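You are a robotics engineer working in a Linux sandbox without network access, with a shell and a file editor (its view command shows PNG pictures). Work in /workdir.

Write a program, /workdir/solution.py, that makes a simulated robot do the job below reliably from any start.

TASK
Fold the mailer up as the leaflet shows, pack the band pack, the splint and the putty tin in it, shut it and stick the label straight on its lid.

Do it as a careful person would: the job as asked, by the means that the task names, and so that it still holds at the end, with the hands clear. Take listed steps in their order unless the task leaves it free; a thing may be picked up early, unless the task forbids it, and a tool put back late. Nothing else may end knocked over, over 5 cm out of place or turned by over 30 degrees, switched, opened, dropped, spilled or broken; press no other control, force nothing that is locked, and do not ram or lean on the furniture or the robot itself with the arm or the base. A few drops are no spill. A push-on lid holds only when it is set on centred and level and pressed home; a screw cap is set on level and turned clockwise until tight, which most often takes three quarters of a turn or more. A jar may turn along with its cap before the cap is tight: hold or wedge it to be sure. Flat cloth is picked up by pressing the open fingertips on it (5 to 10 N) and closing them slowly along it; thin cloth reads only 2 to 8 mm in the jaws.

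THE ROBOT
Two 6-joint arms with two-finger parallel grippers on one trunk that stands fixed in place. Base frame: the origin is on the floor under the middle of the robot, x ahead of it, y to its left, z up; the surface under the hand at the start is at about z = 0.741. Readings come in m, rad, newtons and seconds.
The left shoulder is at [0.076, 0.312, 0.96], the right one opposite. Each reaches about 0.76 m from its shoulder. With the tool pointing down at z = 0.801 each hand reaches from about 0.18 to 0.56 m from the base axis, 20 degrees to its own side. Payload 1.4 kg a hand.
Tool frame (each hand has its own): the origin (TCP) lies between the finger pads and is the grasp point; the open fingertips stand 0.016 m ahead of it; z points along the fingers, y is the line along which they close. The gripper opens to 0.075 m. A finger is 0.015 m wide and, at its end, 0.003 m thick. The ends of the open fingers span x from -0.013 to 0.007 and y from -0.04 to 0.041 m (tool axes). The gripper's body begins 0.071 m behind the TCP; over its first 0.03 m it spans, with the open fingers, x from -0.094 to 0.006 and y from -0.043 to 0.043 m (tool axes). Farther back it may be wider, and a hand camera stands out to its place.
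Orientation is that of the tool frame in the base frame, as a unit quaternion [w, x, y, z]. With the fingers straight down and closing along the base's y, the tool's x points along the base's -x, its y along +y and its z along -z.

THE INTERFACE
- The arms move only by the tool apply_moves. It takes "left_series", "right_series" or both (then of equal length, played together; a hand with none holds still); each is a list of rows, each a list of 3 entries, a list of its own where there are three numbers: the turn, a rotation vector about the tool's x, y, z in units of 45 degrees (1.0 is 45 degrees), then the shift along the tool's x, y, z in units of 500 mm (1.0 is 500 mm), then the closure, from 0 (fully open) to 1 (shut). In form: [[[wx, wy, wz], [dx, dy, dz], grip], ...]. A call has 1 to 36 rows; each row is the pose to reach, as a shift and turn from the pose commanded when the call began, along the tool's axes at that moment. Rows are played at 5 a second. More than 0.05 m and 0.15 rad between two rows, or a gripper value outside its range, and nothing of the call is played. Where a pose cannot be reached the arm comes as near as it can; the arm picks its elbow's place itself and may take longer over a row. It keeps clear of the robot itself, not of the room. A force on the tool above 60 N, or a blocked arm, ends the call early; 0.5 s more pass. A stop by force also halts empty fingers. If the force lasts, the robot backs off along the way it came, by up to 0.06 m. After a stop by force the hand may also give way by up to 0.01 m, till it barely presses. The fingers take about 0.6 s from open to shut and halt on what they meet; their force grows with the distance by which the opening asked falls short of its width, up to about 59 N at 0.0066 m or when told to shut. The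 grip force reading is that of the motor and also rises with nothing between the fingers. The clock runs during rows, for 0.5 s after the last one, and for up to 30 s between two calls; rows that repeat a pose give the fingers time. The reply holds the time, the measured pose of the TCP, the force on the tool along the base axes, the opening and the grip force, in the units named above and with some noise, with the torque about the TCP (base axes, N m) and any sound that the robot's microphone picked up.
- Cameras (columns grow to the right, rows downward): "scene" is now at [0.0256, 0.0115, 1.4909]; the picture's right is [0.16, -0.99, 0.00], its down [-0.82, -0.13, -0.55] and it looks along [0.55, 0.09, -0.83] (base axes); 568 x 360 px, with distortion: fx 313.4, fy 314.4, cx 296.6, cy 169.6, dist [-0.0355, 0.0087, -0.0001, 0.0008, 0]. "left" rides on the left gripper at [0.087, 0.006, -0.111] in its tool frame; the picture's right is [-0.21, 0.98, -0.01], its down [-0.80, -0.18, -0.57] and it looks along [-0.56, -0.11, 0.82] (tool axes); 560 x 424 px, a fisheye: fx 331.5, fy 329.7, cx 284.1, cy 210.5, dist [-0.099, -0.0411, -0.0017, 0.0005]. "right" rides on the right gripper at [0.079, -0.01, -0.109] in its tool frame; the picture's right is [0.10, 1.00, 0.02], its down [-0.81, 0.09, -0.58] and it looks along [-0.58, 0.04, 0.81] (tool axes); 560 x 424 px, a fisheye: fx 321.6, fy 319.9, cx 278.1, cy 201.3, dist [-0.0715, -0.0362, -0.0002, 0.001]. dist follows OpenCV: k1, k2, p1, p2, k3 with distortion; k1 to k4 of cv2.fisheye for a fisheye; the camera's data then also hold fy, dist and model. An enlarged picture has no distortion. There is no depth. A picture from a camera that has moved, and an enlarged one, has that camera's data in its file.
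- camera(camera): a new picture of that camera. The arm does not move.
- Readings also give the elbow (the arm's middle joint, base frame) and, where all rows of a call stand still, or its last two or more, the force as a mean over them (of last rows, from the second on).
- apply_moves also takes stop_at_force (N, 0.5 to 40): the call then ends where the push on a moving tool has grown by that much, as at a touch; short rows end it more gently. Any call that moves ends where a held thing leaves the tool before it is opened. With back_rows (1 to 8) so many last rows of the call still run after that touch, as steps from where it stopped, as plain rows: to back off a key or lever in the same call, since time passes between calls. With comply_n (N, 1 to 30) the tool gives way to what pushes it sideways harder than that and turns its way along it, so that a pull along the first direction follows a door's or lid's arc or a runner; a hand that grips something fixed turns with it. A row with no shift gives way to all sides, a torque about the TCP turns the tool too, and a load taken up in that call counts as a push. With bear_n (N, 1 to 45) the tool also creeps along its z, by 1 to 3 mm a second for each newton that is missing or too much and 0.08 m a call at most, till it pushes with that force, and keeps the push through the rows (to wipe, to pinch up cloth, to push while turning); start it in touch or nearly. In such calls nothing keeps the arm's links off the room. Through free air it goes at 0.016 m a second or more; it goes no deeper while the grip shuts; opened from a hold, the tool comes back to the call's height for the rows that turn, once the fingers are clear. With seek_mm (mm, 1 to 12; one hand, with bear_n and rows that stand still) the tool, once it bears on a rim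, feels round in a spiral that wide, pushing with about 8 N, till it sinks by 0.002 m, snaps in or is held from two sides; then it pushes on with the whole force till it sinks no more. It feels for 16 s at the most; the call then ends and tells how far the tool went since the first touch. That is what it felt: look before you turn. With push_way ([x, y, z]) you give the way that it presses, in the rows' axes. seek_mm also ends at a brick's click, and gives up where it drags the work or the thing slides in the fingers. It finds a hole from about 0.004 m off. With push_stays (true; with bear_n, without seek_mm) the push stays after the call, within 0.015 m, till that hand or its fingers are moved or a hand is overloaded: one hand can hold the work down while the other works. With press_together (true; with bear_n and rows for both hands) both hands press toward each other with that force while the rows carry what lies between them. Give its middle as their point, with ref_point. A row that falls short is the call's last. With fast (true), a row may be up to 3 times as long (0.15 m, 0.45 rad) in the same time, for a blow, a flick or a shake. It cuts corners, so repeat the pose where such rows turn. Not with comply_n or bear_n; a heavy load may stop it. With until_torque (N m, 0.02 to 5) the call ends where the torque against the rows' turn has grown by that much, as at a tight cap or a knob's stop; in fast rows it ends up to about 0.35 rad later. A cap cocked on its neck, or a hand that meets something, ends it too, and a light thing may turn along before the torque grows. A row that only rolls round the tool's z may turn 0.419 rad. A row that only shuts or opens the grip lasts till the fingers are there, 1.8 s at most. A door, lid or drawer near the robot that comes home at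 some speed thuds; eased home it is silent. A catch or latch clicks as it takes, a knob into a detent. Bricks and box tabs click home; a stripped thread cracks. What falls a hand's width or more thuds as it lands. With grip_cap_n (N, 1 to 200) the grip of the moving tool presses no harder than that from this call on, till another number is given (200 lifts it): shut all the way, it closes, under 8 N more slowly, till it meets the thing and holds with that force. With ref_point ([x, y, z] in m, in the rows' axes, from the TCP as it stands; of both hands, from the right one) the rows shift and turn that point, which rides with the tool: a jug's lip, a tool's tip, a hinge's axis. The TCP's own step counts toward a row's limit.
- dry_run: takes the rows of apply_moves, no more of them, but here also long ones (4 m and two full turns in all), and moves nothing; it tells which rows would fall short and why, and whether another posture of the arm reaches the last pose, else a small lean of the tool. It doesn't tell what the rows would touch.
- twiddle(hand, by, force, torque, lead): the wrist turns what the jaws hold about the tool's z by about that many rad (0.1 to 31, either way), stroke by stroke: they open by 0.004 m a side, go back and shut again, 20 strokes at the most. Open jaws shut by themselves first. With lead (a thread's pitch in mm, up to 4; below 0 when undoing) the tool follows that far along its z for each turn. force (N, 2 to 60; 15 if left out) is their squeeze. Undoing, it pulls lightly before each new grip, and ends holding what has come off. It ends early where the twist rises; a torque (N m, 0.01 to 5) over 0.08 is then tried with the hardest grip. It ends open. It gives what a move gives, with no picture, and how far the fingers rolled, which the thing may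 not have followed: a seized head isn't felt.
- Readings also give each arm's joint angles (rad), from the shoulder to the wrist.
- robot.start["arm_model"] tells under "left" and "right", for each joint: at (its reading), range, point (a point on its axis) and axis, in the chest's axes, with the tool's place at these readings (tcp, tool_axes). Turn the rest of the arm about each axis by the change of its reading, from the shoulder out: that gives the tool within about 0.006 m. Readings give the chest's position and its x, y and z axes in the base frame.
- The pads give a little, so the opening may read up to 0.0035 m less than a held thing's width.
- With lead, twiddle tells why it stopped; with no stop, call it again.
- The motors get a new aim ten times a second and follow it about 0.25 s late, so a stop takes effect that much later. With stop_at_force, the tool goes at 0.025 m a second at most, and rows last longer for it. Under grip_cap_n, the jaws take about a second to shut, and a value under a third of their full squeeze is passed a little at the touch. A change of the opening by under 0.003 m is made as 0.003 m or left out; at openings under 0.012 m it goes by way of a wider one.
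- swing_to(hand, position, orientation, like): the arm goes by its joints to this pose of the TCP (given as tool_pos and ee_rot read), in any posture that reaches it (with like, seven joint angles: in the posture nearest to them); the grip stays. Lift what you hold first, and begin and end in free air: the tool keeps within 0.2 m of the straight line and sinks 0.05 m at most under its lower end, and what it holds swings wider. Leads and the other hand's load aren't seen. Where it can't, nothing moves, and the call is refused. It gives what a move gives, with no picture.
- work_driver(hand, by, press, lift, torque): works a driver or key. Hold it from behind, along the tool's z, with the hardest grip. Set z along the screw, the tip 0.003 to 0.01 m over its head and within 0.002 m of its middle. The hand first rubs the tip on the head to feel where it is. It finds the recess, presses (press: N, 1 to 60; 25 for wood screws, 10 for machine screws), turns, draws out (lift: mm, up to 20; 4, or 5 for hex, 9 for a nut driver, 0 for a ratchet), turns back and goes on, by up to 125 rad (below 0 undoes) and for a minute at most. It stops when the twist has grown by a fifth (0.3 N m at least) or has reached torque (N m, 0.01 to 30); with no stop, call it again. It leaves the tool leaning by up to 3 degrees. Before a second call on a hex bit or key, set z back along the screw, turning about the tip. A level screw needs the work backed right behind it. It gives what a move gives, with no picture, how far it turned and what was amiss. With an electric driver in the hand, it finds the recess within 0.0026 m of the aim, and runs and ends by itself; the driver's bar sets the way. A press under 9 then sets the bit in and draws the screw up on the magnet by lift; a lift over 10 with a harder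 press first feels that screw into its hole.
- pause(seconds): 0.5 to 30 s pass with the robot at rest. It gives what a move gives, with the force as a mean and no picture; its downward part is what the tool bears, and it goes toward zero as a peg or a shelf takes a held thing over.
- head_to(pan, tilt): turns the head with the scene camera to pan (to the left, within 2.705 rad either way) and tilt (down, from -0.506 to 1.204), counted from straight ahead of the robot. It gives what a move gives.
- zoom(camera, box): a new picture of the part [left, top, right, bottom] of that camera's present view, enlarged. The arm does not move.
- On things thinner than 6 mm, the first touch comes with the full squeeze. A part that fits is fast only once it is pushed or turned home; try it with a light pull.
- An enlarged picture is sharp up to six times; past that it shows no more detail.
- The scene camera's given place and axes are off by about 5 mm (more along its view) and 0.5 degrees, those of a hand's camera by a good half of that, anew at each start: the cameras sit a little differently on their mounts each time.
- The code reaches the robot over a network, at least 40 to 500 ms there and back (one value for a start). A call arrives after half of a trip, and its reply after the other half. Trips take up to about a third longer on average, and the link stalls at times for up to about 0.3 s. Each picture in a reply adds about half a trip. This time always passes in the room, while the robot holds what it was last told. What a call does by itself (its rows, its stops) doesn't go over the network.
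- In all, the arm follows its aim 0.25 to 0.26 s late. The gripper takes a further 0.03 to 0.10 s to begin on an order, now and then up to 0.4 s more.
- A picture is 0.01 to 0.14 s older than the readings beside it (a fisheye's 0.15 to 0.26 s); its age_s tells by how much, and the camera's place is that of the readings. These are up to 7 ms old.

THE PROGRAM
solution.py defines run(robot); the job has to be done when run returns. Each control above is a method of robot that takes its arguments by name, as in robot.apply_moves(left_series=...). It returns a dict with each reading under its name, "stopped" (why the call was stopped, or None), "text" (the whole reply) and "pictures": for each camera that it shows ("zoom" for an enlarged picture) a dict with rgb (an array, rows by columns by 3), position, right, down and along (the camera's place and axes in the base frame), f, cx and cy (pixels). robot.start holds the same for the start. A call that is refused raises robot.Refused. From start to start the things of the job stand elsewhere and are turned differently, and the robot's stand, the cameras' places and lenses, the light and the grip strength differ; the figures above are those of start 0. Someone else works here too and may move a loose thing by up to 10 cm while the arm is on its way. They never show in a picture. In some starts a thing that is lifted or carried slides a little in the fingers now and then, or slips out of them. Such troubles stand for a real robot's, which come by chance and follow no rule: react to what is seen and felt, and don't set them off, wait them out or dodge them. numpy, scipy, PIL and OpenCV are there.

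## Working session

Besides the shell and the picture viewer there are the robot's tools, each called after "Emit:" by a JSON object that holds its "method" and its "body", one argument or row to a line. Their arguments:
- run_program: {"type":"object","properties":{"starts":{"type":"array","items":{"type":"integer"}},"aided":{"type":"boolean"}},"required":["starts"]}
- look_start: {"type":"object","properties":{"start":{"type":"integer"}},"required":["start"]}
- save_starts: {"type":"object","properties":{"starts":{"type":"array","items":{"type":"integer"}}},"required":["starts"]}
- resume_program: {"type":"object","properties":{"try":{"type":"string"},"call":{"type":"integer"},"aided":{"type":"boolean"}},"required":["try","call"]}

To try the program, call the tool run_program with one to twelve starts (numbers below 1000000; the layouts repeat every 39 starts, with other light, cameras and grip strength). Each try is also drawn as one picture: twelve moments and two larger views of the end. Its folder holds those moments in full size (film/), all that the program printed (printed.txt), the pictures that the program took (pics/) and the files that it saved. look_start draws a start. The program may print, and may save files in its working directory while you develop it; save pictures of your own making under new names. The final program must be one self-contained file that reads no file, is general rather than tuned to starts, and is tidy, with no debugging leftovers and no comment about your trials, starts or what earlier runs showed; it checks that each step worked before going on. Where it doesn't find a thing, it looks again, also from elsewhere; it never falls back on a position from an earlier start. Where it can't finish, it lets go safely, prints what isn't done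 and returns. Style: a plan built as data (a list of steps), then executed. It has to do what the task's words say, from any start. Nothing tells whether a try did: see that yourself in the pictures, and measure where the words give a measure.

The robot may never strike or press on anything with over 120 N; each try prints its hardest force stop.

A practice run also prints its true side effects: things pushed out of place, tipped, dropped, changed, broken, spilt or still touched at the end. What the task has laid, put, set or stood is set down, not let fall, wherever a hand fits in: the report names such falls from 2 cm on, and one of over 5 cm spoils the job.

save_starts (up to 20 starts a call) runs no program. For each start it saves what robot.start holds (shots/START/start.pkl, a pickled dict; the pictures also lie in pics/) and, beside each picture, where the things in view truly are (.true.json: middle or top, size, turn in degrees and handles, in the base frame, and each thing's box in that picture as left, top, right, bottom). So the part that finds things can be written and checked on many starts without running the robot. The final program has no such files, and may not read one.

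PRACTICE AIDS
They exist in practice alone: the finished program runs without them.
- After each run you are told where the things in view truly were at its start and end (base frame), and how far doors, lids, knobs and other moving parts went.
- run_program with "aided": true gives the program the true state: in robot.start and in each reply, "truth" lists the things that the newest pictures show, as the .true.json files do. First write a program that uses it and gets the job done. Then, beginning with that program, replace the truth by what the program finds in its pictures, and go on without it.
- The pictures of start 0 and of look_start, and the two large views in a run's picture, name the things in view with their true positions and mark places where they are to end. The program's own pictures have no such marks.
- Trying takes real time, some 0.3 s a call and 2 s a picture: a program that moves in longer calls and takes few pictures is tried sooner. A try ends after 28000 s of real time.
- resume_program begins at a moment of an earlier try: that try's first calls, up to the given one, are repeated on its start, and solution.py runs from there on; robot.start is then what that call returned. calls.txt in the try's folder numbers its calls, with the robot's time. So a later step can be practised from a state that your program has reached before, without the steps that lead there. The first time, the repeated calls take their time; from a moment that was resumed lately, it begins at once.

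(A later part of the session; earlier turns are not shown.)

```bash
cd /workdir && cat exp/pf.py exp/go.py; sed -n 96,112p exp/dev.py | cut -c1-330; cat > exp/q1.py <<'E'
def lab(b,tag):
    hand_shot(b,'right',tag);shot(b,(40,0,66),.11);t,m=TRUTH['label'],TRUTH['mailer'];state(b,tag,'right')
    log('      label',apply(inverse(level(*m['centre'][:2],b.mailer[2,3],m['yaw']*DEG)),np.array(t['centre']))*1e3,'yaw',t['yaw']-m['yaw'],'tilt',t['tilt'])
def go(b):
    find_mailer(b);find_label(b)
    peeling, laying, pressing = plan_labelling(b)
    peel_label(b, peeling)
    b.hold([(-70, y) for y in (-20, 0)], laying, pressing, press=9, height=66)
    b.play(laying[:1]);b.home_in("right", laying.poses[0]);b.play(laying[1:-3]);b.rig.wait(2);lab(b,'laid')
    log(inverse(b.mailer)@laying.poses[-4]*100)
    b.play(laying[-3:-2]);lab(b,'open')
    b.play(laying[-2:-1]);lab(b,'out1');log(b.short_of(laying[-2:-1])*1e3)
    b.play(laying[-1:]);lab(b,'out2');log(b.short_of(laying[-1:])*1e3)
    pull=laying[-1:];held=apply(pull.poses[0],TIP)
    for twist in (-7,7,-14,14):
        b.play(replace(pull, poses=about(held, EZ * twist * DEG) @ pull.poses));lab(b,f'tw{twist}');log(b.short_of(pull)*1e3)
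        if np.linalg.norm(b.short_of(pull))<.02: break
E
sh r.sh 169_start344 614 q1
```

```text
def go(b):
    b.angles.update(lid=90,tuck=100);b.seen.update(b.angles);find_mailer(b);find_label(b)
    st=plan_labelling(b)[0]
    b.play(b.begin(st)[:1]);b.home_in('right',st.poses[1]);b.rig.grip('right',1)
    L=b.label;Li=inverse(L);a=b.arms['right'];c0=np.array(TRUTH['label']['centre'])
    T0=st.poses[3];tip0=apply(T0,TIP)
    for k,(turn,f) in enumerate([(None,0),((0,0,0),(0,0,2.5)),((0,0,0),(0,0,4)),((0,0,0),(-2,0,4)),((0,0,0),(0,2,4)),((0,0,0),(2,0,4)),((0,0,0),(0,-2,4)),((10,0,0),(0,0,4)),((-10,0,0),(0,0,4)),((0,0,6),(0,0,4)),((0,0,-6),(0,0,4)),((0,-4,0),(0,0,4)),((0,-8,0),(0,0,4)),((0,-12,0),(0,0,4))]):
        if turn:
            T=pushing('right',about(tip0,L[:3,:3]@np.array(turn)*DEG)@T0,L[:3,:3]@f)
            b.rig.move({'right':[T]},.02)
        b.eyes.close_up(b.label[:3,3],.1,.07);t=TRUTH['label'];tip=apply(Li@a.at,TIP)*1e3
        log(turn,f,'#%d'%NOW[1],'tip',tip,'z',(Li@a.at)[:3,2]*99,'y',(Li@a.at)[:3,1]*99,'F',Li[:3,:3]@a.force,'lab',Li[:3,:3]@(t['centre']-c0)*1e3,t['tilt'])
        if tip[2]>26: log('OFF at',k);break
def go(b):
    b.attempts.clear();left=execute(b,PLAN);b.recover();log('LEFT',[s.what for s in left][:1])
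    for h,a in b.arms.items(): a.errors,a.mount=s['arms'][h];b.rig.come_to_rest(h)
    b.eyes.turn(HEAD_POSES[0]);NOW[1]+=s['call']+3;return b
def state(b,tag,*hands):
    s=f"   [{NOW[0]:.0f}s] {tag}: ";Mi=inverse(b.mailer)
    for h in hands:
        a=b.arms[h];s+=f"{h[0]} tip{apply(Mi@a.at,TIP)*1000} z{(Mi@a.at)[:3,2]*9} F{Mi[:3,:3]@a.force} o{a.opening*1000:.0f} "
    log(s,' '.join(f"{SHORT[n]}={a:.0f}" for n,a in TRUE_ANGLES.items() if n in FRESH and abs(a-b.seen[n])>5))
VERB=[0];SHOT=[]
@wrapped(Bench,'play')
def _(old,self,*sts,**k):
    n=len(sts[0].stops);step=VERB[0] or n
    for i in range(0,n,step):
        ps=[st[i:i+step] for st in sts];old(self,*ps,**k)
        if SHOT and not k: shot(self,*SHOT)
        if VERB[0] or not k and n>5: state(self,f"{i+len(ps[0].stops)}/{n} lag"+''.join(f"{self.mailer[:3,:3].T@self.short_of(p)*1000}" for p in ps),*[p.hand for p in ps],*(self.holds if not VERB[0] or HOLDS else ()))
HOLDS=[]
def shot(b,p=(0,0,30),w=.16): b.eyes.close_up(apply(b.mailer,np.array(p)*MM),w,w*.7)
```

Emit:
{"method": "resume_program", "body": {
  "try": "169_start344",
  "call": 614,
  "aided": true
}}

```text
start 344: the program ran to its end; ended at 1370 s after 45 calls; force stops 0; side effects: kit box lid is still touched; picture: runs/170_start344/film.png
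truly, at the start (base frame, m): mailer middle [0.413, 0.141, 0.744], turned -103.0 degrees; band pack middle [0.432, -0.172, 0.752], turned -104.0 degrees; mailer inside top [0.417, 0.14, 0.746], turned -103.0 degrees; splint middle [0.351, 0.389, 0.752], turned 132.0 degrees; putty tin middle [0.448, 0.522, 0.751], turned -77.0 degrees; label middle [0.632, -0.123, 0.818], turned -67.0 degrees; mailer right front ear middle [0.294, 0.038, 0.744], turned to -0.0 degrees (shut 90.0, open 0.0); mailer right inner wall middle [0.366, -0.058, 0.744], turned to 0.0 degrees (shut 90.0, open 0.0); mailer right wall top middle [0.374, -0.024, 0.744], turned to 0.0 degrees (shut 90.0, open 0.0); mailer right outer wall middle [0.382, 0.01, 0.744], turned to 0.0 degrees (shut 90.0, open 0.0); mailer left front ear middle [0.353, 0.286, 0.744], turned to -0.0 degrees (shut 90.0, open 0.0); mailer right back ear middle [0.473, -0.004, 0.744], turned to 0.0 degrees (shut 90.0, open 0.0); mailer front wall middle [0.323, 0.162, 0.744], turned to 0.0 degrees (shut 90.0, open 0.0); mailer left outer wall middle [0.444, 0.272, 0.744], turned to 0.0 degrees (shut 90.0, open 0.0); mailer left wall top middle [0.452, 0.306, 0.744], turned to 0.0 degrees (shut 90.0, open 0.0); mailer left inner wall middle [0.46, 0.34, 0.744], turned to 0.0 degrees (shut 90.0, open 0.0)
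truly, at the end (base frame, m): label middle [0.412, 0.02, 0.807], turned -89.0 degrees; mailer left wall top middle [0.411, 0.137, 0.808], turned to 78.7 degrees (shut 90.0, open 0.0); mailer left inner wall middle [0.411, 0.133, 0.778], turned to 100.6 degrees (shut 90.0, open 0.0); mailer left outer wall middle [0.411, 0.14, 0.776], turned to 89.7 degrees (shut 90.0, open 0.0); mailer lid middle [0.412, 0.036, 0.805], turned to 91.0 degrees (shut 90.0, open 0.0); mailer right front ear middle [0.377, -0.064, 0.775], turned to 89.5 degrees (shut 90.0, open 0.0); mailer right wall top middle [0.412, -0.064, 0.808], turned to 80.2 degrees (shut 90.0, open 0.0); mailer tuck flap middle [0.352, 0.036, 0.774], turned to 88.6 degrees (shut 90.0, open 0.0); mailer front wall middle [0.349, 0.036, 0.775], turned to 89.2 degrees (shut 90.0, open 0.0); mailer right lid wing middle [0.412, -0.056, 0.781], turned to 89.1 degrees (shut 90.0, open 0.0); mailer right inner wall middle [0.412, -0.06, 0.777], turned to 99.1 degrees (shut 90.0, open 0.0); mailer right outer wall middle [0.412, -0.067, 0.776], turned to 89.6 degrees (shut 90.0, open 0.0); mailer back wall middle [0.472, 0.037, 0.776], turned to 91.2 degrees (shut 90.0, open 0.0); label feeder middle [0.667, -0.109, 0.78], turned -67.0 degrees
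truly, parts that move: mailer right front ear turns from 90 (shut) to 0 (open) degrees: -0 at the start, -47.6 to 144.5 on the way, 89.5 at the end; mailer right inner wall turns from 90 (shut) to 0 (open) degrees: 0 at the start, 0 to 108.6 on the way, 99.1 at the end; mailer right wall top turns from 90 (shut) to 0 (open) degrees: 0 at the start, -0.2 to 80.2 on the way, 80.2 at the end; mailer right outer wall turns from 90 (shut) to 0 (open) degrees: 0 at the start, -1.9 to 90.7 on the way, 89.6 at the end; mailer left front ear turns from 90 (shut) to 0 (open) degrees: -0 at the start, -47.6 to 145.6 on the way, 89.6 at the end; mailer right back ear turns from 90 (shut) to 0 (open) degrees: 0 at the start, -33.8 to 140.5 on the way, 89.6 at the end; mailer front wall turns from 90 (shut) to 0 (open) degrees: 0 at the start, 0 to 153.2 on the way, 89.2 at the end; mailer left outer wall turns from 90 (shut) to 0 (open) degrees: 0 at the start, 0 to 91 on the way, 89.7 at the end
```

```bash
cd /workdir; d=$(ls -d runs/*|tail -1); echo $d; cut -c1-200 $d/log.txt
```

```text
runs/170_start344
  SEEN [1315s] [409 38 755] -90 err[-3 1] 0.2 c[98] 0s | lid=90
  LABEL [626 -122 830] -67 err[-6 1] -0.3 dz11.8
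   MOVED label [1346s] [-100 72 -8] -15 
   MOVED label [1351s] [-101 76 -10] -14 
   MOVED label [1355s] [-13 -3 -58] 0 
   [1359s] laid: r tip[57 -33 75] z[0 8 -5] F[0 -1 0] o0  
      label [17 2 59] yaw 0.0 tilt 1
[[100 2 4 6]
 [-2 -53 85 -5]
 [4 -85 -53 8]
 [0 0 0 100]]
   [1361s] open: r tip[56 -30 82] z[0 8 -5] F[0 0 -2] o14  
      label [16 2 60] yaw 1.0 tilt 2
   MOVED label [1363s] [-1 0 -8] 0 
   [1364s] out1: r tip[76 -49 93] z[0 8 -5] F[-0 -0 -1] o14  
      label [16 1 52] yaw 1.0 tilt 2
[1 1 1]
   [1367s] out2: r tip[113 -71 97] z[0 8 -5] F[0 1 -0] o14  tuck=89
      label [16 1 52] yaw 1.0 tilt 2
[-0 0 0]
   [1370s] tw-7: r tip[114 -72 97] z[1 8 -5] F[1 0 0] o14  tuck=89
      label [16 1 52] yaw 1.0 tilt 2
[1 1 0]
```

```bash
cd /workdir; ls runs/169_start344/pics | grep png | tail -62 | head -12 | tr '\n' ' '; python3 - <<'E'
import pickle,cv2,numpy as np,glob
ims=[]
for r in ('169_start344','169_start346','169_start349'):
    E=[e for e in pickle.load(open(f'runs/{r}/eye.pkl','rb')) if e['tag']=='hanging'][0]
    ims.append(cv2.resize(cv2.imdecode(E['pic']['rgb'],1)[...,::-1],(420,318)))
row2=[]
for e in pickle.load(open('runs/170_start344/eye.pkl','rb')):
    if e['tag'] in('laid','open','out1'): row2.append(cv2.resize(cv2.imdecode(e['pic']['rgb'],1)[...,::-1],(420,318)))
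z=[cv2.resize(cv2.imread(f),(420,294)) for f in sorted(glob.glob('runs/170_start344/pics/*zoom.png'))[-5:-2]]
cv2.imwrite('tmp/m.png',np.vstack([np.hstack(ims),np.hstack(row2),np.hstack(z)]))
E
```

```text
507_zoom.png 508_zoom.png 509_zoom.png 510_zoom.png 511_zoom.png 514_left.png 532_zoom.png 533_zoom.png 534_zoom.png 537_left.png 554_zoom.png 555_zoom.png 
```

View /workdir/tmp/m.png

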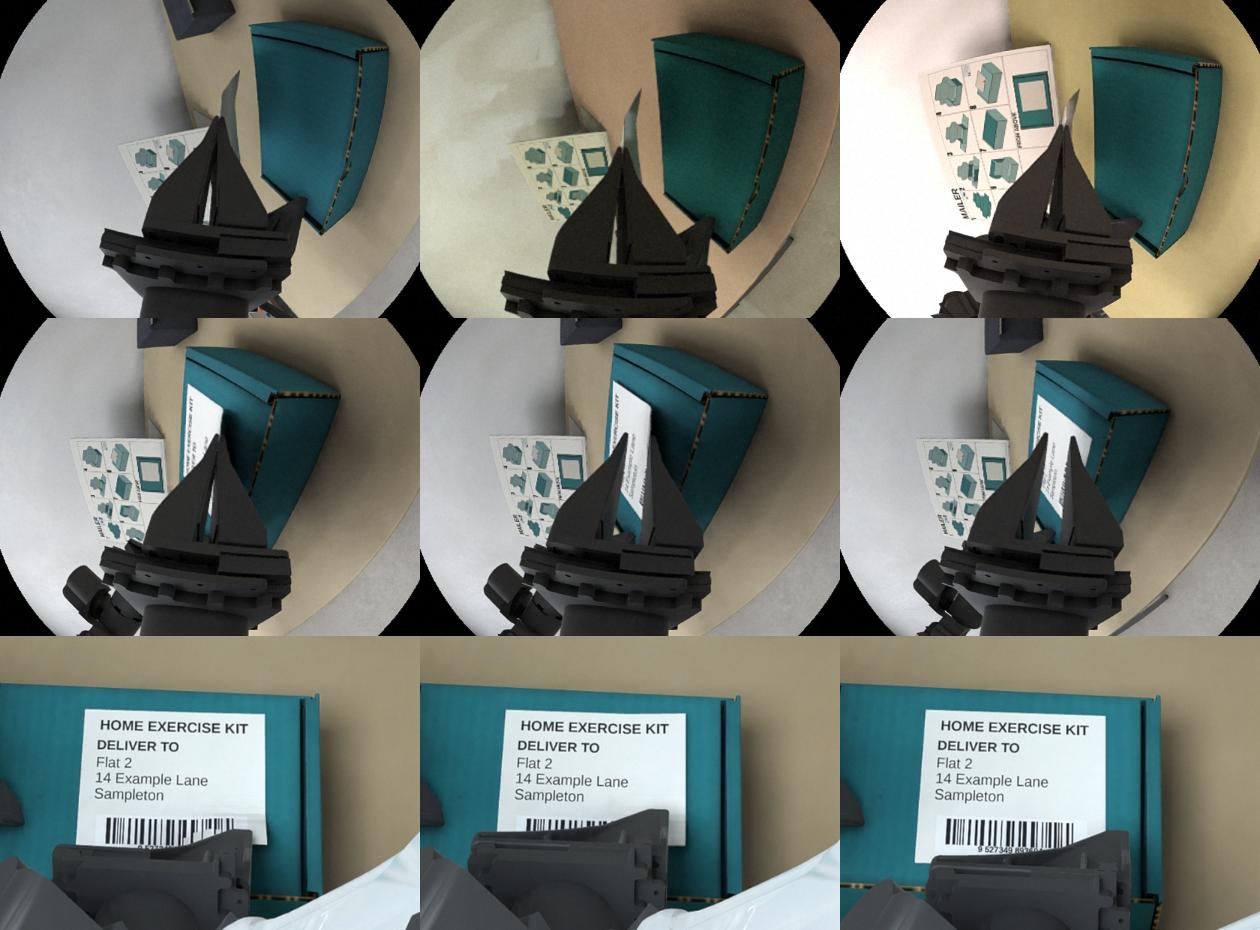

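```bash
cd /workdir && printf 'def run(robot):\n    pass\n' > solution.py
```

```text
(no output)
```

Emit:
{"method": "resume_program", "body": {
  "try": "169_start344",
  "call": 1,
  "aided": true
}}

```text
start 344: the program ran to its end; ended at 2 s after 0 calls; force stops 0; side effects: none; picture: runs/171_start344/film.png
truly, at the start (base frame, m): mailer middle [0.413, 0.141, 0.744], turned -103.0 degrees; band pack middle [0.432, -0.172, 0.752], turned -104.0 degrees; mailer inside top [0.417, 0.14, 0.746], turned -103.0 degrees; splint middle [0.351, 0.389, 0.752], turned 132.0 degrees; putty tin middle [0.448, 0.522, 0.751], turned -77.0 degrees; label middle [0.632, -0.123, 0.818], turned -67.0 degrees; mailer right front ear middle [0.294, 0.038, 0.744], turned to -0.0 degrees (shut 90.0, open 0.0); mailer right inner wall middle [0.366, -0.058, 0.744], turned to 0.0 degrees (shut 90.0, open 0.0); mailer right wall top middle [0.374, -0.024, 0.744], turned to 0.0 degrees (shut 90.0, open 0.0); mailer right outer wall middle [0.382, 0.01, 0.744], turned to 0.0 degrees (shut 90.0, open 0.0); mailer left front ear middle [0.353, 0.286, 0.744], turned to -0.0 degrees (shut 90.0, open 0.0); mailer right back ear middle [0.473, -0.004, 0.744], turned to 0.0 degrees (shut 90.0, open 0.0); mailer front wall middle [0.323, 0.162, 0.744], turned to 0.0 degrees (shut 90.0, open 0.0); mailer left outer wall middle [0.444, 0.272, 0.744], turned to 0.0 degrees (shut 90.0, open 0.0); mailer left wall top middle [0.452, 0.306, 0.744], turned to 0.0 degrees (shut 90.0, open 0.0); mailer left inner wall middle [0.46, 0.34, 0.744], turned to 0.0 degrees (shut 90.0, open 0.0)
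truly, at the end (base frame, m): mailer middle [0.413, 0.141, 0.744], turned -103.0 degrees; band pack middle [0.432, -0.172, 0.752], turned -104.0 degrees; mailer inside top [0.417, 0.14, 0.746], turned -103.0 degrees; splint middle [0.351, 0.389, 0.752], turned 132.0 degrees; putty tin middle [0.448, 0.522, 0.751], turned -77.0 degrees; label middle [0.632, -0.123, 0.818], turned -67.0 degrees; mailer right front ear middle [0.294, 0.038, 0.744], turned to -0.0 degrees (shut 90.0, open 0.0); mailer right inner wall middle [0.366, -0.058, 0.744], turned to 0.0 degrees (shut 90.0, open 0.0); mailer right wall top middle [0.374, -0.024, 0.744], turned to 0.0 degrees (shut 90.0, open 0.0); mailer right outer wall middle [0.382, 0.01, 0.744], turned to 0.0 degrees (shut 90.0, open 0.0); mailer right back ear middle [0.473, -0.004, 0.744], turned to 0.0 degrees (shut 90.0, open 0.0); mailer front wall middle [0.323, 0.162, 0.744], turned to 0.0 degrees (shut 90.0, open 0.0); mailer left front ear middle [0.353, 0.286, 0.744], turned to -0.0 degrees (shut 90.0, open 0.0); mailer left inner wall middle [0.46, 0.34, 0.744], turned to 0.0 degrees (shut 90.0, open 0.0); mailer left wall top middle [0.452, 0.306, 0.744], turned to 0.0 degrees (shut 90.0, open 0.0); mailer back wall middle [0.504, 0.12, 0.744], turned to -0.0 degrees (shut 90.0, open 0.0)
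truly, parts that move: mailer right front ear turns from 90 (shut) to 0 (open) degrees: -0 at the start, -0 to -0 on the way, -0 at the end; mailer right inner wall turns from 90 (shut) to 0 (open) degrees: 0 at the start, 0 to 0 on the way, 0 at the end; mailer right wall top turns from 90 (shut) to 0 (open) degrees: 0 at the start, 0 to 0 on the way, 0 at the end; mailer right outer wall turns from 90 (shut) to 0 (open) degrees: 0 at the start, 0 to 0 on the way, 0 at the end; mailer left front ear turns from 90 (shut) to 0 (open) degrees: -0 at the start, -0 to -0 on the way, -0 at the end; mailer right back ear turns from 90 (shut) to 0 (open) degrees: 0 at the start, 0 to 0 on the way, 0 at the end; mailer front wall turns from 90 (shut) to 0 (open) degrees: 0 at the start, 0 to 0 on the way, 0 at the end; mailer left outer wall turns from 90 (shut) to 0 (open) degrees: 0 at the start, 0 to 0 on the way, 0 at the end
```

```bash
cd /workdir && sh b.sh clean; wc -l solution.py
```

```text
2820 solution.py
```

```bash
cd /workdir && sh b.sh; sh s.sh 169_start358 "bend the lid" | cut -c1-520; cat src/shut.py
```

```text
@#554] bend lid's wings (0); MOVED band pack [-36 -95 0] 0 ; MOVED splint [-36 -95 0] -1 ; MOVED putty tin [-36 -95 0] 0 ; DRAG 4 to [397 -5 755] -90; lid=-12; MOVED band pack [-4 -1 0] 0 ; MOVED splint [-4 -1 0] 0 ; MOVED putty tin [-4 -1 0] 0 ; MOVED mailer 
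#577] bend tuck flap (0); lid=-12 tuck=47 Lw=52 Rw=50
#593] fold tuck flap (0); tuck=47 Lw=51 Rw=49
#609] fold tuck flap (1); lid=5 tuck=53 Lw=51 Rw=49
#625] fold tuck flap (2); MOVED mailer [14 -49 0] 1 work_flap>clamp_front>clamp; MOVED band pack [13 -48 0] 1 work_flap>clamp_front>clamp; MOVED splint [15 -49 0] 1 work_flap>clamp_front>clamp; MOVED putty tin [14 -48 0] 1 work_flap>clamp_front>clamp; MOVED ma
#643] fold left wing (0); MOVED band pack [-32 95 0] -1 ; MOVED splint [-34 94 0] -1 ; MOVED putty tin [-33 94 0] 0 ; DRAG 4 to [410 40 755] -90; lid=3 tuck=53 Lw=51 Rw=49; tuck=53 Lw=84 Rw=49
#668] fold right wing (0); tuck=54 Lw=84 Rw=87
#684] shut lid (0); MOVED mailer [35 3 0] 1 ; MOVED band pack [31 3 0] 1 ; MOVED splint [34 3 0] 1 ; MOVED putty tin [33 3 0] 1 ; MOVED mailer [13 0 0] 0 ; MOVED band pack [10 -1 0] 0 ; MOVED splint [10 0 0] 0 ; MOVED putty tin [10 0 0] 0 ; MOVED mailer [21 -5
#696] shut lid (1); MOVED mailer [47 -9 0] -3 ; MOVED band pack [51 -7 0] -3 ; MOVED splint [43 -9 0] -4 ; MOVED putty tin [46 -9 0] -3 ; MOVED mailer [4 0 0] 0 ; MOVED band pack [5 0 0] -1 ; MOVED putty tin [4 0 0] -1 ; MOVED mailer [17 -2 0] -1 ; MOVED band 
#708] shut lid (2); MOVED mailer [46 -12 0] -8 ; MOVED band pack [54 -11 0] -8 ; MOVED splint [38 -9 0] -7 ; MOVED putty tin [45 -10 0] -7 ; MOVED mailer [5 -1 0] 0 ; MOVED band pack [5 -1 0] 0 ; MOVED splint [5 -1 0] 0 ; MOVED putty tin [5 -2 0] -1 ; MOVED ma
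#720] shut lid (3);PRINT Could not shut lid: left hand has no reach at stop 4 of its stroke @shut_lid>plan>plan_stroke.; lid=53
#721] shut lid (4);PRINT Could not shut lid: left hand has no reach at stop 4 of its stroke @shut_lid>plan>plan_stroke.; lid=53;PRINT NOT DONE;



# ---------------------------------------------------------------- shutting the lid

SHUT = {"lid": 90, "tuck": 92, "left wing": 92, "right wing": 92, "front": 90, "back": 90}
LID_TOP = np.array([0, 0, 65]) * MM


def flap_spot(hand, flap, radius):
    """A place of the flat blank (mm) on a flap of the lid, so far from its crease."""
    return (SIDE[hand] * 20, 244 + radius) if flap == "tuck" else (SIDE[hand] * (92.2 + radius), 186)


def flap_bending(hand, flap, angles, over, rest, press):
    """Stops that take a flap of the standing lid by its faces, bend it over and let it go where it should rest."""
    s, now = SIDE[hand], angles[flap]
    skews, (radius, clear) = np.arange(20, 71, 10), (24, 88) if flap == "tuck" else (20, 65)

    def stop(angle, opening=0, back=0):
        grasp = astride(flap, *flap_spot(hand, flap, radius), {**angles, flap: angle}, [angle], 270 - s * skews,
                        closure=closure_for(opening), force=(0, 0, 0 if opening else -press), speed=0.08)
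        return replace(grasp, poses=grasp.poses @ pose(None, -back * MM * EZ), costs=np.tile((skews / 30 - 1.6) ** 2, 2))

    return ([stop(now, 40, min(clear, 72)), stop(now, 40), stop(now)] + [stop(angle) for angle in np.linspace(now, over, 6)[1:]]
            + [stop((over + rest) / 2), stop(rest), stop(rest, 40), stop(rest, 40, 5), stop(rest, 40, clear)])


def flap_nipping(hand, flap, angles, over, rest, push):
    """Stops that roll a bent flap over with one finger and nip it against the lid."""
    lid, now = folded(angles)["lid"][:3, :3], angles[flap]
    inward, out = lid[:, 2], lid @ np.cross(EZ, PANELS[flap][2])

    def stop(angle, off=0):
        then = {**angles, flap: angle}
        place = folded(then)[flap]
        point = apply(place, np.array([*flap_spot(hand, flap, 38), 0]) * MM) / MM + off * out
        opening = 38 * math.sin(max(angle, 90) * DEG) + np.interp(angle, (110, 135, 170), (16, 7, 2))
        like = both(near(2, -out, 70), near(1, inward, np.interp(angle, (90, 150), (30, 17)), True))
        return touch(point, -place[:3, 2], like, inward, angles=then, closure=closure_for(opening), speed=0.04,
                     without=(flap, "lid"), force=-push * np.interp(angle, (now, now + 40, 130, 170), (0, 1, 0.8, 0)) * out)

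    way = [stop(now, 22)] + [stop(angle) for angle in np.linspace(now, over, 7)]
    return way + eased([stop(rest, 30)] + [stop(angle) for angle in np.linspace(rest, over - 3, 4)])


def work_flaps(bench, *strokes):
    strokes = [bench.begin(stroke) for stroke in strokes]
    for part, dwell in ((slice(2), 0.5), (slice(2, -5), 6), (slice(-5, -2), 0.5)):
        bench.play(*(stroke[part] for stroke in strokes))
        bench.rig.wait(dwell)
    bench.play(*(stroke[-2:] for stroke in strokes))
    for stroke in strokes:
        flap = stroke.stops[-1].without[0]
        bench.angles[flap] = stroke.stops[-1].angles[flap]


def bend_wings(bench, attempt):
    """Bends both wings at once: their twists on the box then cancel."""
    work_flaps(bench, *(bench.plan(hand, flap_bending(hand, f"{hand} wing", bench.angles, 90, 48, 2)) for hand in HANDS))


def work_flap(bench, stroke):
    clamp_front(bench, stroke)
    work_flaps(bench, stroke)


def flatten_wing(bench, attempt, hand):
    """A wing that has got bent forward would catch the side wall as it rolls in."""
    stroke = bench.plan(hand, flap_bending(hand, f"{hand} wing", bench.angles, -27, 0, 0))
    hold_tray(bench, stroke)
    work_flaps(bench, stroke)


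def bend_tuck(bench, attempt):
    work_flap(bench, bench.plan_either(lambda hand: flap_bending(hand, "tuck", bench.angles, 86, 45, 3)))


def fold_tuck(bench, attempt):
    work_flap(bench, bench.plan_either(lambda hand: flap_nipping(hand, "tuck", bench.angles, 122 + 3 * attempt, 66, 5)))


def fold_wing(bench, attempt, hand):
    work_flap(bench, bench.plan(hand, flap_nipping(hand, f"{hand} wing", bench.angles, min(151 + 6 * attempt, 166), 95, 3.2)))


def lid_lowering(hand, angles):
    """Stops that roll the tuck over with one finger, nip it toward the lid and lower both till it is behind the front wall.

    That finger then swings up and out over the wall, while the other stays on the lid and presses it home.
    """
    def stop(lid, tuck, push=(0, 0), wider=0, upright=0, high=0):
        then, lean = {**angles, "lid": lid, "tuck": tuck}, max(lid - 17, -12)
        places, across = folded(then), rot(EX * lean * DEG) @ EY
        opening = (3 + 39 * math.sin(max(tuck, 90) * DEG)) / math.cos((lid - lean) * DEG)
        point = apply(places["tuck"], np.array([*flap_spot(hand, "tuck", 39), 0]) * MM) / MM + high * EZ
        panel, finger, point = ("lid", EY, point + opening * across) if upright else ("tuck", -EY, point)
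        turns, costs = leaning(-EY, lean - upright, (0,))
        return touch(point, -places[panel][:3, 2], lambda _: costs, finger, turns, angles=then, speed=0.05,
                     closure=closure_for(opening + wider), force=places["lid"][:3, :3] @ (0, -push[0], push[1]),
                     without=LID_PANELS + ("front",))

    lid, tuck = angles["lid"], angles["tuck"]
    tipped = lid + np.clip(0.45 * (90 - tuck), 5, 14)  # under the finger; much more, and the box would slide away
    rolling = zip((lid, tipped, tipped, (tipped + 9) / 2), np.linspace(tuck, 114, 4), (12, 9, 6, 0))
    return ([stop(lid, tuck, wider=16, high=35)] + [stop(a, b, (min(4, (b - tuck) / 11), 0), wider) for a, b, wider in rolling]
            + [stop(angle, 124, (np.interp(angle, (20, 45, 70), (2.4, 0.9, 0.5)), min(2.2, (angle - lid) / 17)))
               for angle in np.linspace(min(tipped + 4, 62), 72, 5)]
            + [stop(73, 122, (0.4, 2.5), 9, 28), stop(76, 122, (0.6, 3), 22, 50), stop(83, 122, (0.4, 4), 22, 57),
               stop(90, 122, (0, 5), 22, 64), stop(90, 122, (0, 12), 22, 64), stop(90, 122, (0, 0), 22, 64),
               stop(60, 122, (0, 0), 30, 34, 70)])


def lid_pressing(angles):
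    """Stops that press the lid down by its fold with the shut fingertips."""
    def stop(angle, press=0.0, off=0):
        return on_panel("lid", -25, 228, {**angles, "lid": angle}, off, like=near(2, (0.2, 0.15, -1), 30),
                        force=-press * EZ, without=("lid", "tuck"), speed=0.05)

    now = min(angles["lid"], 84)
    return ([stop(now, off=35), stop(now)] + [stop(angle, 2.5) for angle in np.linspace(now, 90, 4)[1:]]
            + [stop(90, 11), stop(90), stop(90, off=95)])


def shut_lid(bench, attempt):
    plan_labelling(bench)  # once the lid is down, the box cannot be moved
    stroke = bench.plan("left", lid_lowering("left", bench.angles))
    bench.play(bench.begin(stroke)[:4])
    bench.settle(stroke[:5], 3)
    if bench.short_of(stroke[:5])[2] < -8 * MM:
        bench.play(stroke[3::-1])
        raise Trouble("the tuck flap has not come between the fingers")
    bench.play(stroke[5:10])
    bench.play(stroke[10:-2], extra=bench.settle(stroke[:10], 2, 1))
    bench.rig.wait(6)
    bench.play(stroke[-2:])
    bench.angles.update(lid=90, tuck=100)


def press_lid(bench, attempt):
    stroke = bench.plan("left", lid_pressing(bench.angles))
    bench.play(bench.begin(stroke)[:-2])
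    bench.rig.wait(5 + 5 * attempt)
    bench.play(stroke[-2:])
```

```bash
cd /workdir && sed -n '/#554\]/,$p' runs/169_start358/log.txt | grep -v "MOVED [bsp]\|not at" | cut -c1-190 | head -60; echo; for d in runs/16[69]_*; do echo -n "${d:5} "; grep -B1 "STEP.*shut the lid (0)" $d/log.txt | head -1 | sed 's/.*|//' | tr '\n' ' '; grep -c "STEP.*fold the tuck" $d/log.txt| tr '\n' ' '; grep "LID" $d/log.txt | head -3 | sed 's/tip.*box//' | tr -d '\n'; echo; done
```

```text
STEP [1212s #554] bend the lid's wings (0) cpu 118
  DRAG 4 to [397 -5 755] -90, got to [397 -5 755] -90
  SEEN [1235s] [397 -5 755] -90 err[-6 -6] -0.0 c[94] 0s | lid=-12
   MOVED mailer [1252s] [4 4 0] -3 
  SEEN [1270s] [399 -2 755] -92 err[-7 -6] -0.7 c[97] 1s | lid=-12 Lw=52 Rw=50
STEP [1270s #577] bend the tuck flap (0) cpu 122
  SEEN [1317s] [399 -3 755] -91 err[-7 -6] -0.3 c[97] 0s | lid=-12 tuck=47 Lw=52 Rw=50
STEP [1317s #593] fold the tuck flap (0) cpu 123
  SEEN [1361s] [403 -5 755] -91 err[-7 -6] -0.7 c[97] 0s | tuck=47 Lw=51 Rw=49
STEP [1361s #609] fold the tuck flap (1) cpu 125
  SEEN [1404s] [404 -5 755] -90 err[-7 -6] -0.2 c[97] 1s | lid=5 tuck=53 Lw=51 Rw=49
STEP [1404s #625] fold the tuck flap (2) cpu 127
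   MOVED mailer [1412s] [14 -49 0] 1 work_flap>clamp_front>clamp
   MOVED mailer [1422s] [13 -2 0] -2 
   MOVED mailer [1426s] [22 5 0] 0 
   MOVED mailer [1434s] [-9 -4 0] 1 
  SEEN [1448s] [441 -56 755] -89 err[-7 -6] -0.5 c[97] 1s | lid=4 tuck=53 Lw=50 Rw=50
STEP [1448s #643] fold the left wing (0) cpu 129
  DRAG 4 to [410 40 755] -90, got to [410 40 755] -90
  SEEN [1470s] [408 39 755] -90 err[-6 -6] -0.5 c[97] 0s | lid=3 tuck=53 Lw=51 Rw=49
  SEEN [1515s] [409 37 755] -91 err[-6 -6] -0.8 c[97] 1s | tuck=53 Lw=84 Rw=49
STEP [1515s #668] fold the right wing (0) cpu 133
  SEEN [1558s] [409 40 755] -90 err[-6 -6] -0.2 c[96] 1s | tuck=54 Lw=84 Rw=87
STEP [1558s #684] shut the lid (0) cpu 135
   MOVED mailer [1572s] [35 3 0] 1 
   LID 12: tip[-21 24 156] box[-9 41 -5] lid 35 tuck 74
   LID 72: tip[-22 -37 73] box[-12 42 -5] lid 77 tuck 64
   MOVED mailer [1584s] [13 0 0] 0 
   LID 90: tip[-23 -77 37] box[-11 58 -5] lid 81 tuck 57
   MOVED mailer [1595s] [21 -5 0] -1 
   LID 60: tip[-20 -48 176] box[-6 79 -5] lid 50 tuck 54
  SEEN [1598s] [481 39 755] -91 err[-7 -7] -0.1 c[96] 1s | lid=53
STEP [1598s #696] shut the lid (1) cpu 141
   MOVED mailer [1610s] [47 -9 0] -3 
   LID 35: tip[-19 -3 129] box[1 54 -5] lid 55 tuck 54
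   MOVED mailer [1615s] [4 0 0] 0 
   LID 72: tip[-21 -35 76] box[1 62 -5] lid 67 tuck 54
   MOVED mailer [1620s] [17 -2 0] -1 
   LID 90: tip[-25 -82 29] box[3 81 -5] lid 50 tuck 54
   LID 60: tip[-21 -49 178] box[3 81 -5] lid 47 tuck 53
  SEEN [1635s] [555 27 755] -96 err[-7 -7] -0.8 c[95] 0s | lid=50
STEP [1635s #708] shut the lid (2) cpu 145
   MOVED mailer [1646s] [46 -12 0] -8 
   LID 33: tip[-23 -4 128] box[-1 53 -5] lid 56 tuck 54
   MOVED mailer [1648s] [5 -1 0] 0 
   MOVED mailer [1650s] [4 -1 0] -1 
   LID 72: tip[-22 -37 73] box[2 66 -5] lid 68 tuck 54
   MOVED mailer [1658s] [9 -4 0] 1 
   LID 90: tip[-31 -94 19] box[5 75 -5] lid 50 tuck 54
   LID 60: tip[-20 -48 181] box[5 75 -5] lid 50 tuck 54
  SEEN [1673s] [622 7 755] -104 err[-7 -7] -0.8 c[94] 0s | lid=53
STEP [1673s #720] shut the lid (3) cpu 148
why: reach 0 of 30
PRINT Could not shut the lid: the left hand has no reach at stop 4 of its stroke @shut_lid>plan>plan_stroke.
  SEEN [1673s] [622 9 755] -104 err[-7 -5] -0.7 c[95] 0s | lid=53
STEP [1673s #721] shut the lid (4) cpu 152
why: reach 0 of 30
PRINT Could not shut the lid: the left hand has no reach at stop 4 of its stroke @shut_lid>plan>plan_stroke.
  SEEN [1673s] [622 9 755] -104 err[-7 -5] -0.7 c[95] 0s | lid=53
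END [1673s #722] real 3160 cpu 155

166_start313  tuck=67 Lw=87 Rw=86 2    LID 9: [-5 2 -3] lid 12 tuck 112   LID 72: [-5 5 -3] lid 72 tuck 112   LID 90: [-5 5 -3] lid 91 tuck 89
166_start316  tuck=71 Lw=84 Rw=85 1    LID 9: [-8 2 -17] lid 13 tuck 115   LID 72: [-9 6 -17] lid 73 tuck 121   LID 90: [-9 5 -17] lid 91 tuck 89
166_start327  tuck=64 Lw=84 Rw=85 1    LID 10: [-3 -1 3] lid 11 tuck 113   LID 72: [-3 -1 3] lid 71 tuck 120   LID 90: [-3 -1 3] lid 91 tuck 89
166_start328  tuck=69 Lw=86 Rw=84 1    LID 9: [0 -3 7] lid 12 tuck 118   LID 72: [0 3 7] lid 72 tuck 112   LID 90: [0 4 7] lid 91 tuck 89
166_start329  tuck=68 Lw=86 Rw=85 1    LID 9: [3 0 2] lid 11 tuck 119   LID 72: [3 3 2] lid 72 tuck 118   LID 90: [3 4 2] lid 91 tuck 89
166_start331 0 
166_start334  tuck=69 Lw=84 Rw=86 1    LID 9: [1 9 -1] lid 13 tuck 120   LID 72: [-1 13 -1] lid 73 tuck 120   LID 90: [0 13 -1] lid 91 tuck 89
166_start336  tuck=68 Lw=86 Rw=87 1    LID 9: [-3 1 -6] lid 13 tuck 112   LID 72: [-5 11 -6] lid 72 tuck 110   LID 90: [-6 11 -6] lid 91 tuck 89
166_start338  tuck=69 Lw=86 Rw=85 1    LID 9: [-1 1 -7] lid 13 tuck 114   LID 72: [-2 4 -7] lid 72 tuck 120   LID 90: [-1 6 -7] lid 91 tuck 89
166_start340 0 
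166_start341  tuck=68 Lw=86 Rw=87 1    LID 9: [1 -0 -3] lid 7 tuck 114   LID 72: [-0 4 -3] lid 72 tuck 121   LID 90: [0 2 -3] lid 91 tuck 89
166_start342  tuck=66 Lw=84 Rw=85 1    LID 10: [1 -4 3] lid 10 tuck 116   LID 72: [-3 -2 3] lid 73 tuck 119   LID 90: [-2 -1 3] lid 91 tuck 89
169_start323  tuck=65 Lw=84 Rw=82 1    LID 10: [-5 6 -3] lid 10 tuck 116   LID 72: [-5 8 -3] lid 72 tuck 122   LID 90: [-4 6 -3] lid 91 tuck 89
169_start331  tuck=69 Lw=86 Rw=84 1    LID 9: [-7 2 1] lid 13 tuck 112   LID 72: [-8 14 1] lid 72 tuck 110   LID 90: [-8 7 1] lid 91 tuck 89
169_start340  tuck=61 Lw=85 Rw=85 1    LID 11: [5 -5 -5] lid 15 tuck 108   LID 72: [5 -10 -5] lid 68 tuck 131   LID 90: [5 -10 -5] lid 91 tuck 89
169_start344  tuck=65 Lw=86 Rw=86 1    LID 10: [1 2 -11] lid 13 tuck 115   LID 72: [1 2 -11] lid 71 tuck 125   LID 90: [1 3 -11] lid 91 tuck 89
169_start345  tuck=67 Lw=85 Rw=85 1    LID 10: [1 5 -9] lid 10 tuck 118   LID 72: [1 12 -9] lid 72 tuck 118   LID 90: [1 11 -9] lid 91 tuck 89
169_start346  tuck=67 Lw=84 Rw=86 1    LID 9: [1 1 -8] lid 14 tuck 114   LID 72: [-1 10 -8] lid 73 tuck 110   LID 90: [-1 10 -8] lid 91 tuck 89
169_start349  tuck=62 Lw=84 Rw=86 1    LID 11: [-0 -3 0] lid 12 tuck 112   LID 72: [-0 0 0] lid 71 tuck 123   LID 90: [-0 -1 0] lid 91 tuck 89
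169_start351  tuck=67 Lw=86 Rw=83 1    LID 9: [-9 -3 -6] lid 11 tuck 112   LID 72: [-5 13 -6] lid 71 tuck 103   LID 90: [-12 5 -6] lid 91 tuck 88
169_start356  tuck=66 Lw=87 Rw=88 1    LID 10: [-1 -0 2] lid 14 tuck 116   LID 72: [-1 -0 2] lid 73 tuck 120   LID 90: [0 1 2] lid 91 tuck 89
169_start358  tuck=54 Lw=84 Rw=87 3    LID 12: [-9 41 -5] lid 35 tuck 74   LID 72: [-12 42 -5] lid 77 tuck 64   LID 90: [-11 58 -5] lid 81 tuck 57
169_start369 0 
169_start374  tuck=58 Lw=84 Rw=85 1    LID 12: [4 1 -6] lid 17 tuck 107   LID 72: [4 1 -6] lid 71 tuck 123   LID 90: [4 1 -6] lid 91 tuck 89
```

```bash
cd /workdir && sed -n '/crease the right side (0)/,/lock the right side (1)/p' runs/169_start369/log.txt | awk '!/not at/ || n++%5==0' | cut -c1-200 | head -50; echo; sed -n '/lift the front wall (0)/,/lift the lid/p' runs/169_start323/log.txt | grep -v "not at" | cut -c1-170 | head -70
```

```text
STEP [210s #123] lift the front wall (0) cpu 12
   MOVED mailer [229s] [12 -3 0] -6 
   [229s] 10/10 lag[11 24 27]: l tip[-43 -37 21] z[-0 5 -7] F[-1 -5 0] o40 r tip[23 30 -3] z[-3 -2 -8] F[1 1 26] o0  F=53
  SEEN [253s] [414 -65 748] -113 err[-5 -5] -0.4 c[95] 0s | F=28 Rbe=37
STEP [253s #139] lift the front wall (1) cpu 15
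   MOVED mailer [272s] [9 -4 0] -4 
   [272s] 10/10 lag[8 26 28]: l tip[-40 -36 17] z[-0 5 -7] F[-1 -4 0] o41 r tip[26 28 -3] z[-3 -2 -8] F[1 2 26] o0  F=56
  SEEN [293s] [423 -69 748] -117 err[-5 -5] -0.2 c[95] 1s | F=49 Rbe=37
STEP [293s #152] lift the front wall (2) cpu 19
  CARRY splint [326 228 748] 96 to [384 456 748] -180
  SEEN [324s] [423 -69 748] -117 err[-5 -5] -0.2 c[95] 0s | F=49 Rbe=37
  CARRY band pack [535 235 748] 83 to [524 464 748] -180
  SEEN [353s] [423 -69 748] -117 err[-5 -5] -0.2 c[95] 0s | F=49 Rbe=37
  ITEM band pack [520 462 748] -0 err[-2 -7] -1.0 size[79 47 18] [80 47 18] tilt 0 in [-517 -156 0] 117
  DRAG 9 to [336 51 748] -87, got to [328 33 748] -117
  SEEN [378s] [332 30 748] -117 err[-4 -5] -0.6 c[95] 0s | F=49 Rbe=37
  DRAG 5 to [336 51 748] -87, got to [304 58 748] -117
  SEEN [403s] [319 51 748] -117 err[-4 -5] -0.2 c[93] 0s | F=49 Rfe=6 Rbe=37
  DRAG 5 to [336 51 748] -87, got to [304 59 748] -117
  SEEN [426s] [319 49 748] -118 err[-4 -5] -0.6 c[93] 0s | F=49 Lfe=-3 Rfe=7 Rbe=37
  DRAG 5 to [336 51 748] -87, got to [305 59 748] -118
  SEEN [450s] [317 51 748] -118 err[-4 -4] -0.8 c[93] 0s | F=49 Rfe=10 Rbe=37
  DRAG 5 to [336 51 748] -87, got to [305 59 748] -118
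  SEEN [474s] [319 50 748] -118 err[-4 -4] -0.2 c[94] 0s | F=49 Rfe=9 Rbe=37
  DRAG 5 to [336 51 748] -87, got to [305 59 748] -118
  SEEN [499s] [324 49 748] -119 err[-4 -4] 0.0 c[94] 0s | F=49 Rfe=5 Rbe=37
  DRAG 5 to [336 51 748] -87, got to [305 60 748] -119
  SEEN [524s] [324 50 748] -119 err[-4 -5] -0.5 c[94] 0s | F=49 Rfe=3 Rbe=37
  DRAG 5 to [336 51 748] -87, got to [306 61 748] -119
  SEEN [548s] [321 50 748] -120 err[-3 -4] -0.3 c[93] 0s | F=49 Rfe=11 Rbe=37
   >> [565s]  left hand out of reach, approached as far as the arm can: row 1 (row 1: the arm would meet the robot's body; short by 0.004 m and 0.0 rad) drag>home_in
  DRAG 5 to [336 51 748] -87, got to [314 58 748] -109
  SEEN [574s] [332 49 748] -110 err[-4 -5] -0.9 c[95] 0s | F=49 Rbe=37
   >> [593s]  left hand out of reach, approached as far as the arm can: row 2 (row 2: the arm would meet the robot's body; short by 0.012 m and 0.087 rad) 
PRINT Could not lift the front wall: a hand was stopped in its stroke @.
  SEEN [612s] [333 49 748] -110 err[-4 -5] -0.8 c[95] 0s | F=49 Rbe=37
STEP [612s #342] lift the front wall (3) cpu 53
   [636s] 10/10 lag[1 3 -1]: l tip[-33 -11 43] z[1 4 -8] F[1 -6 9] o41 r tip[25 22 -2] z[-3 -4 -7] F[-2 2 25] o0  Rfe=-8 F=139 Lfe=-8
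  SEEN [661s] [333 50 748] -110 err[-4 -4] -1.0 c[96] 0s | F=83 Rbe=37
STEP [661s #358] lift the lid (0) cpu 60
```

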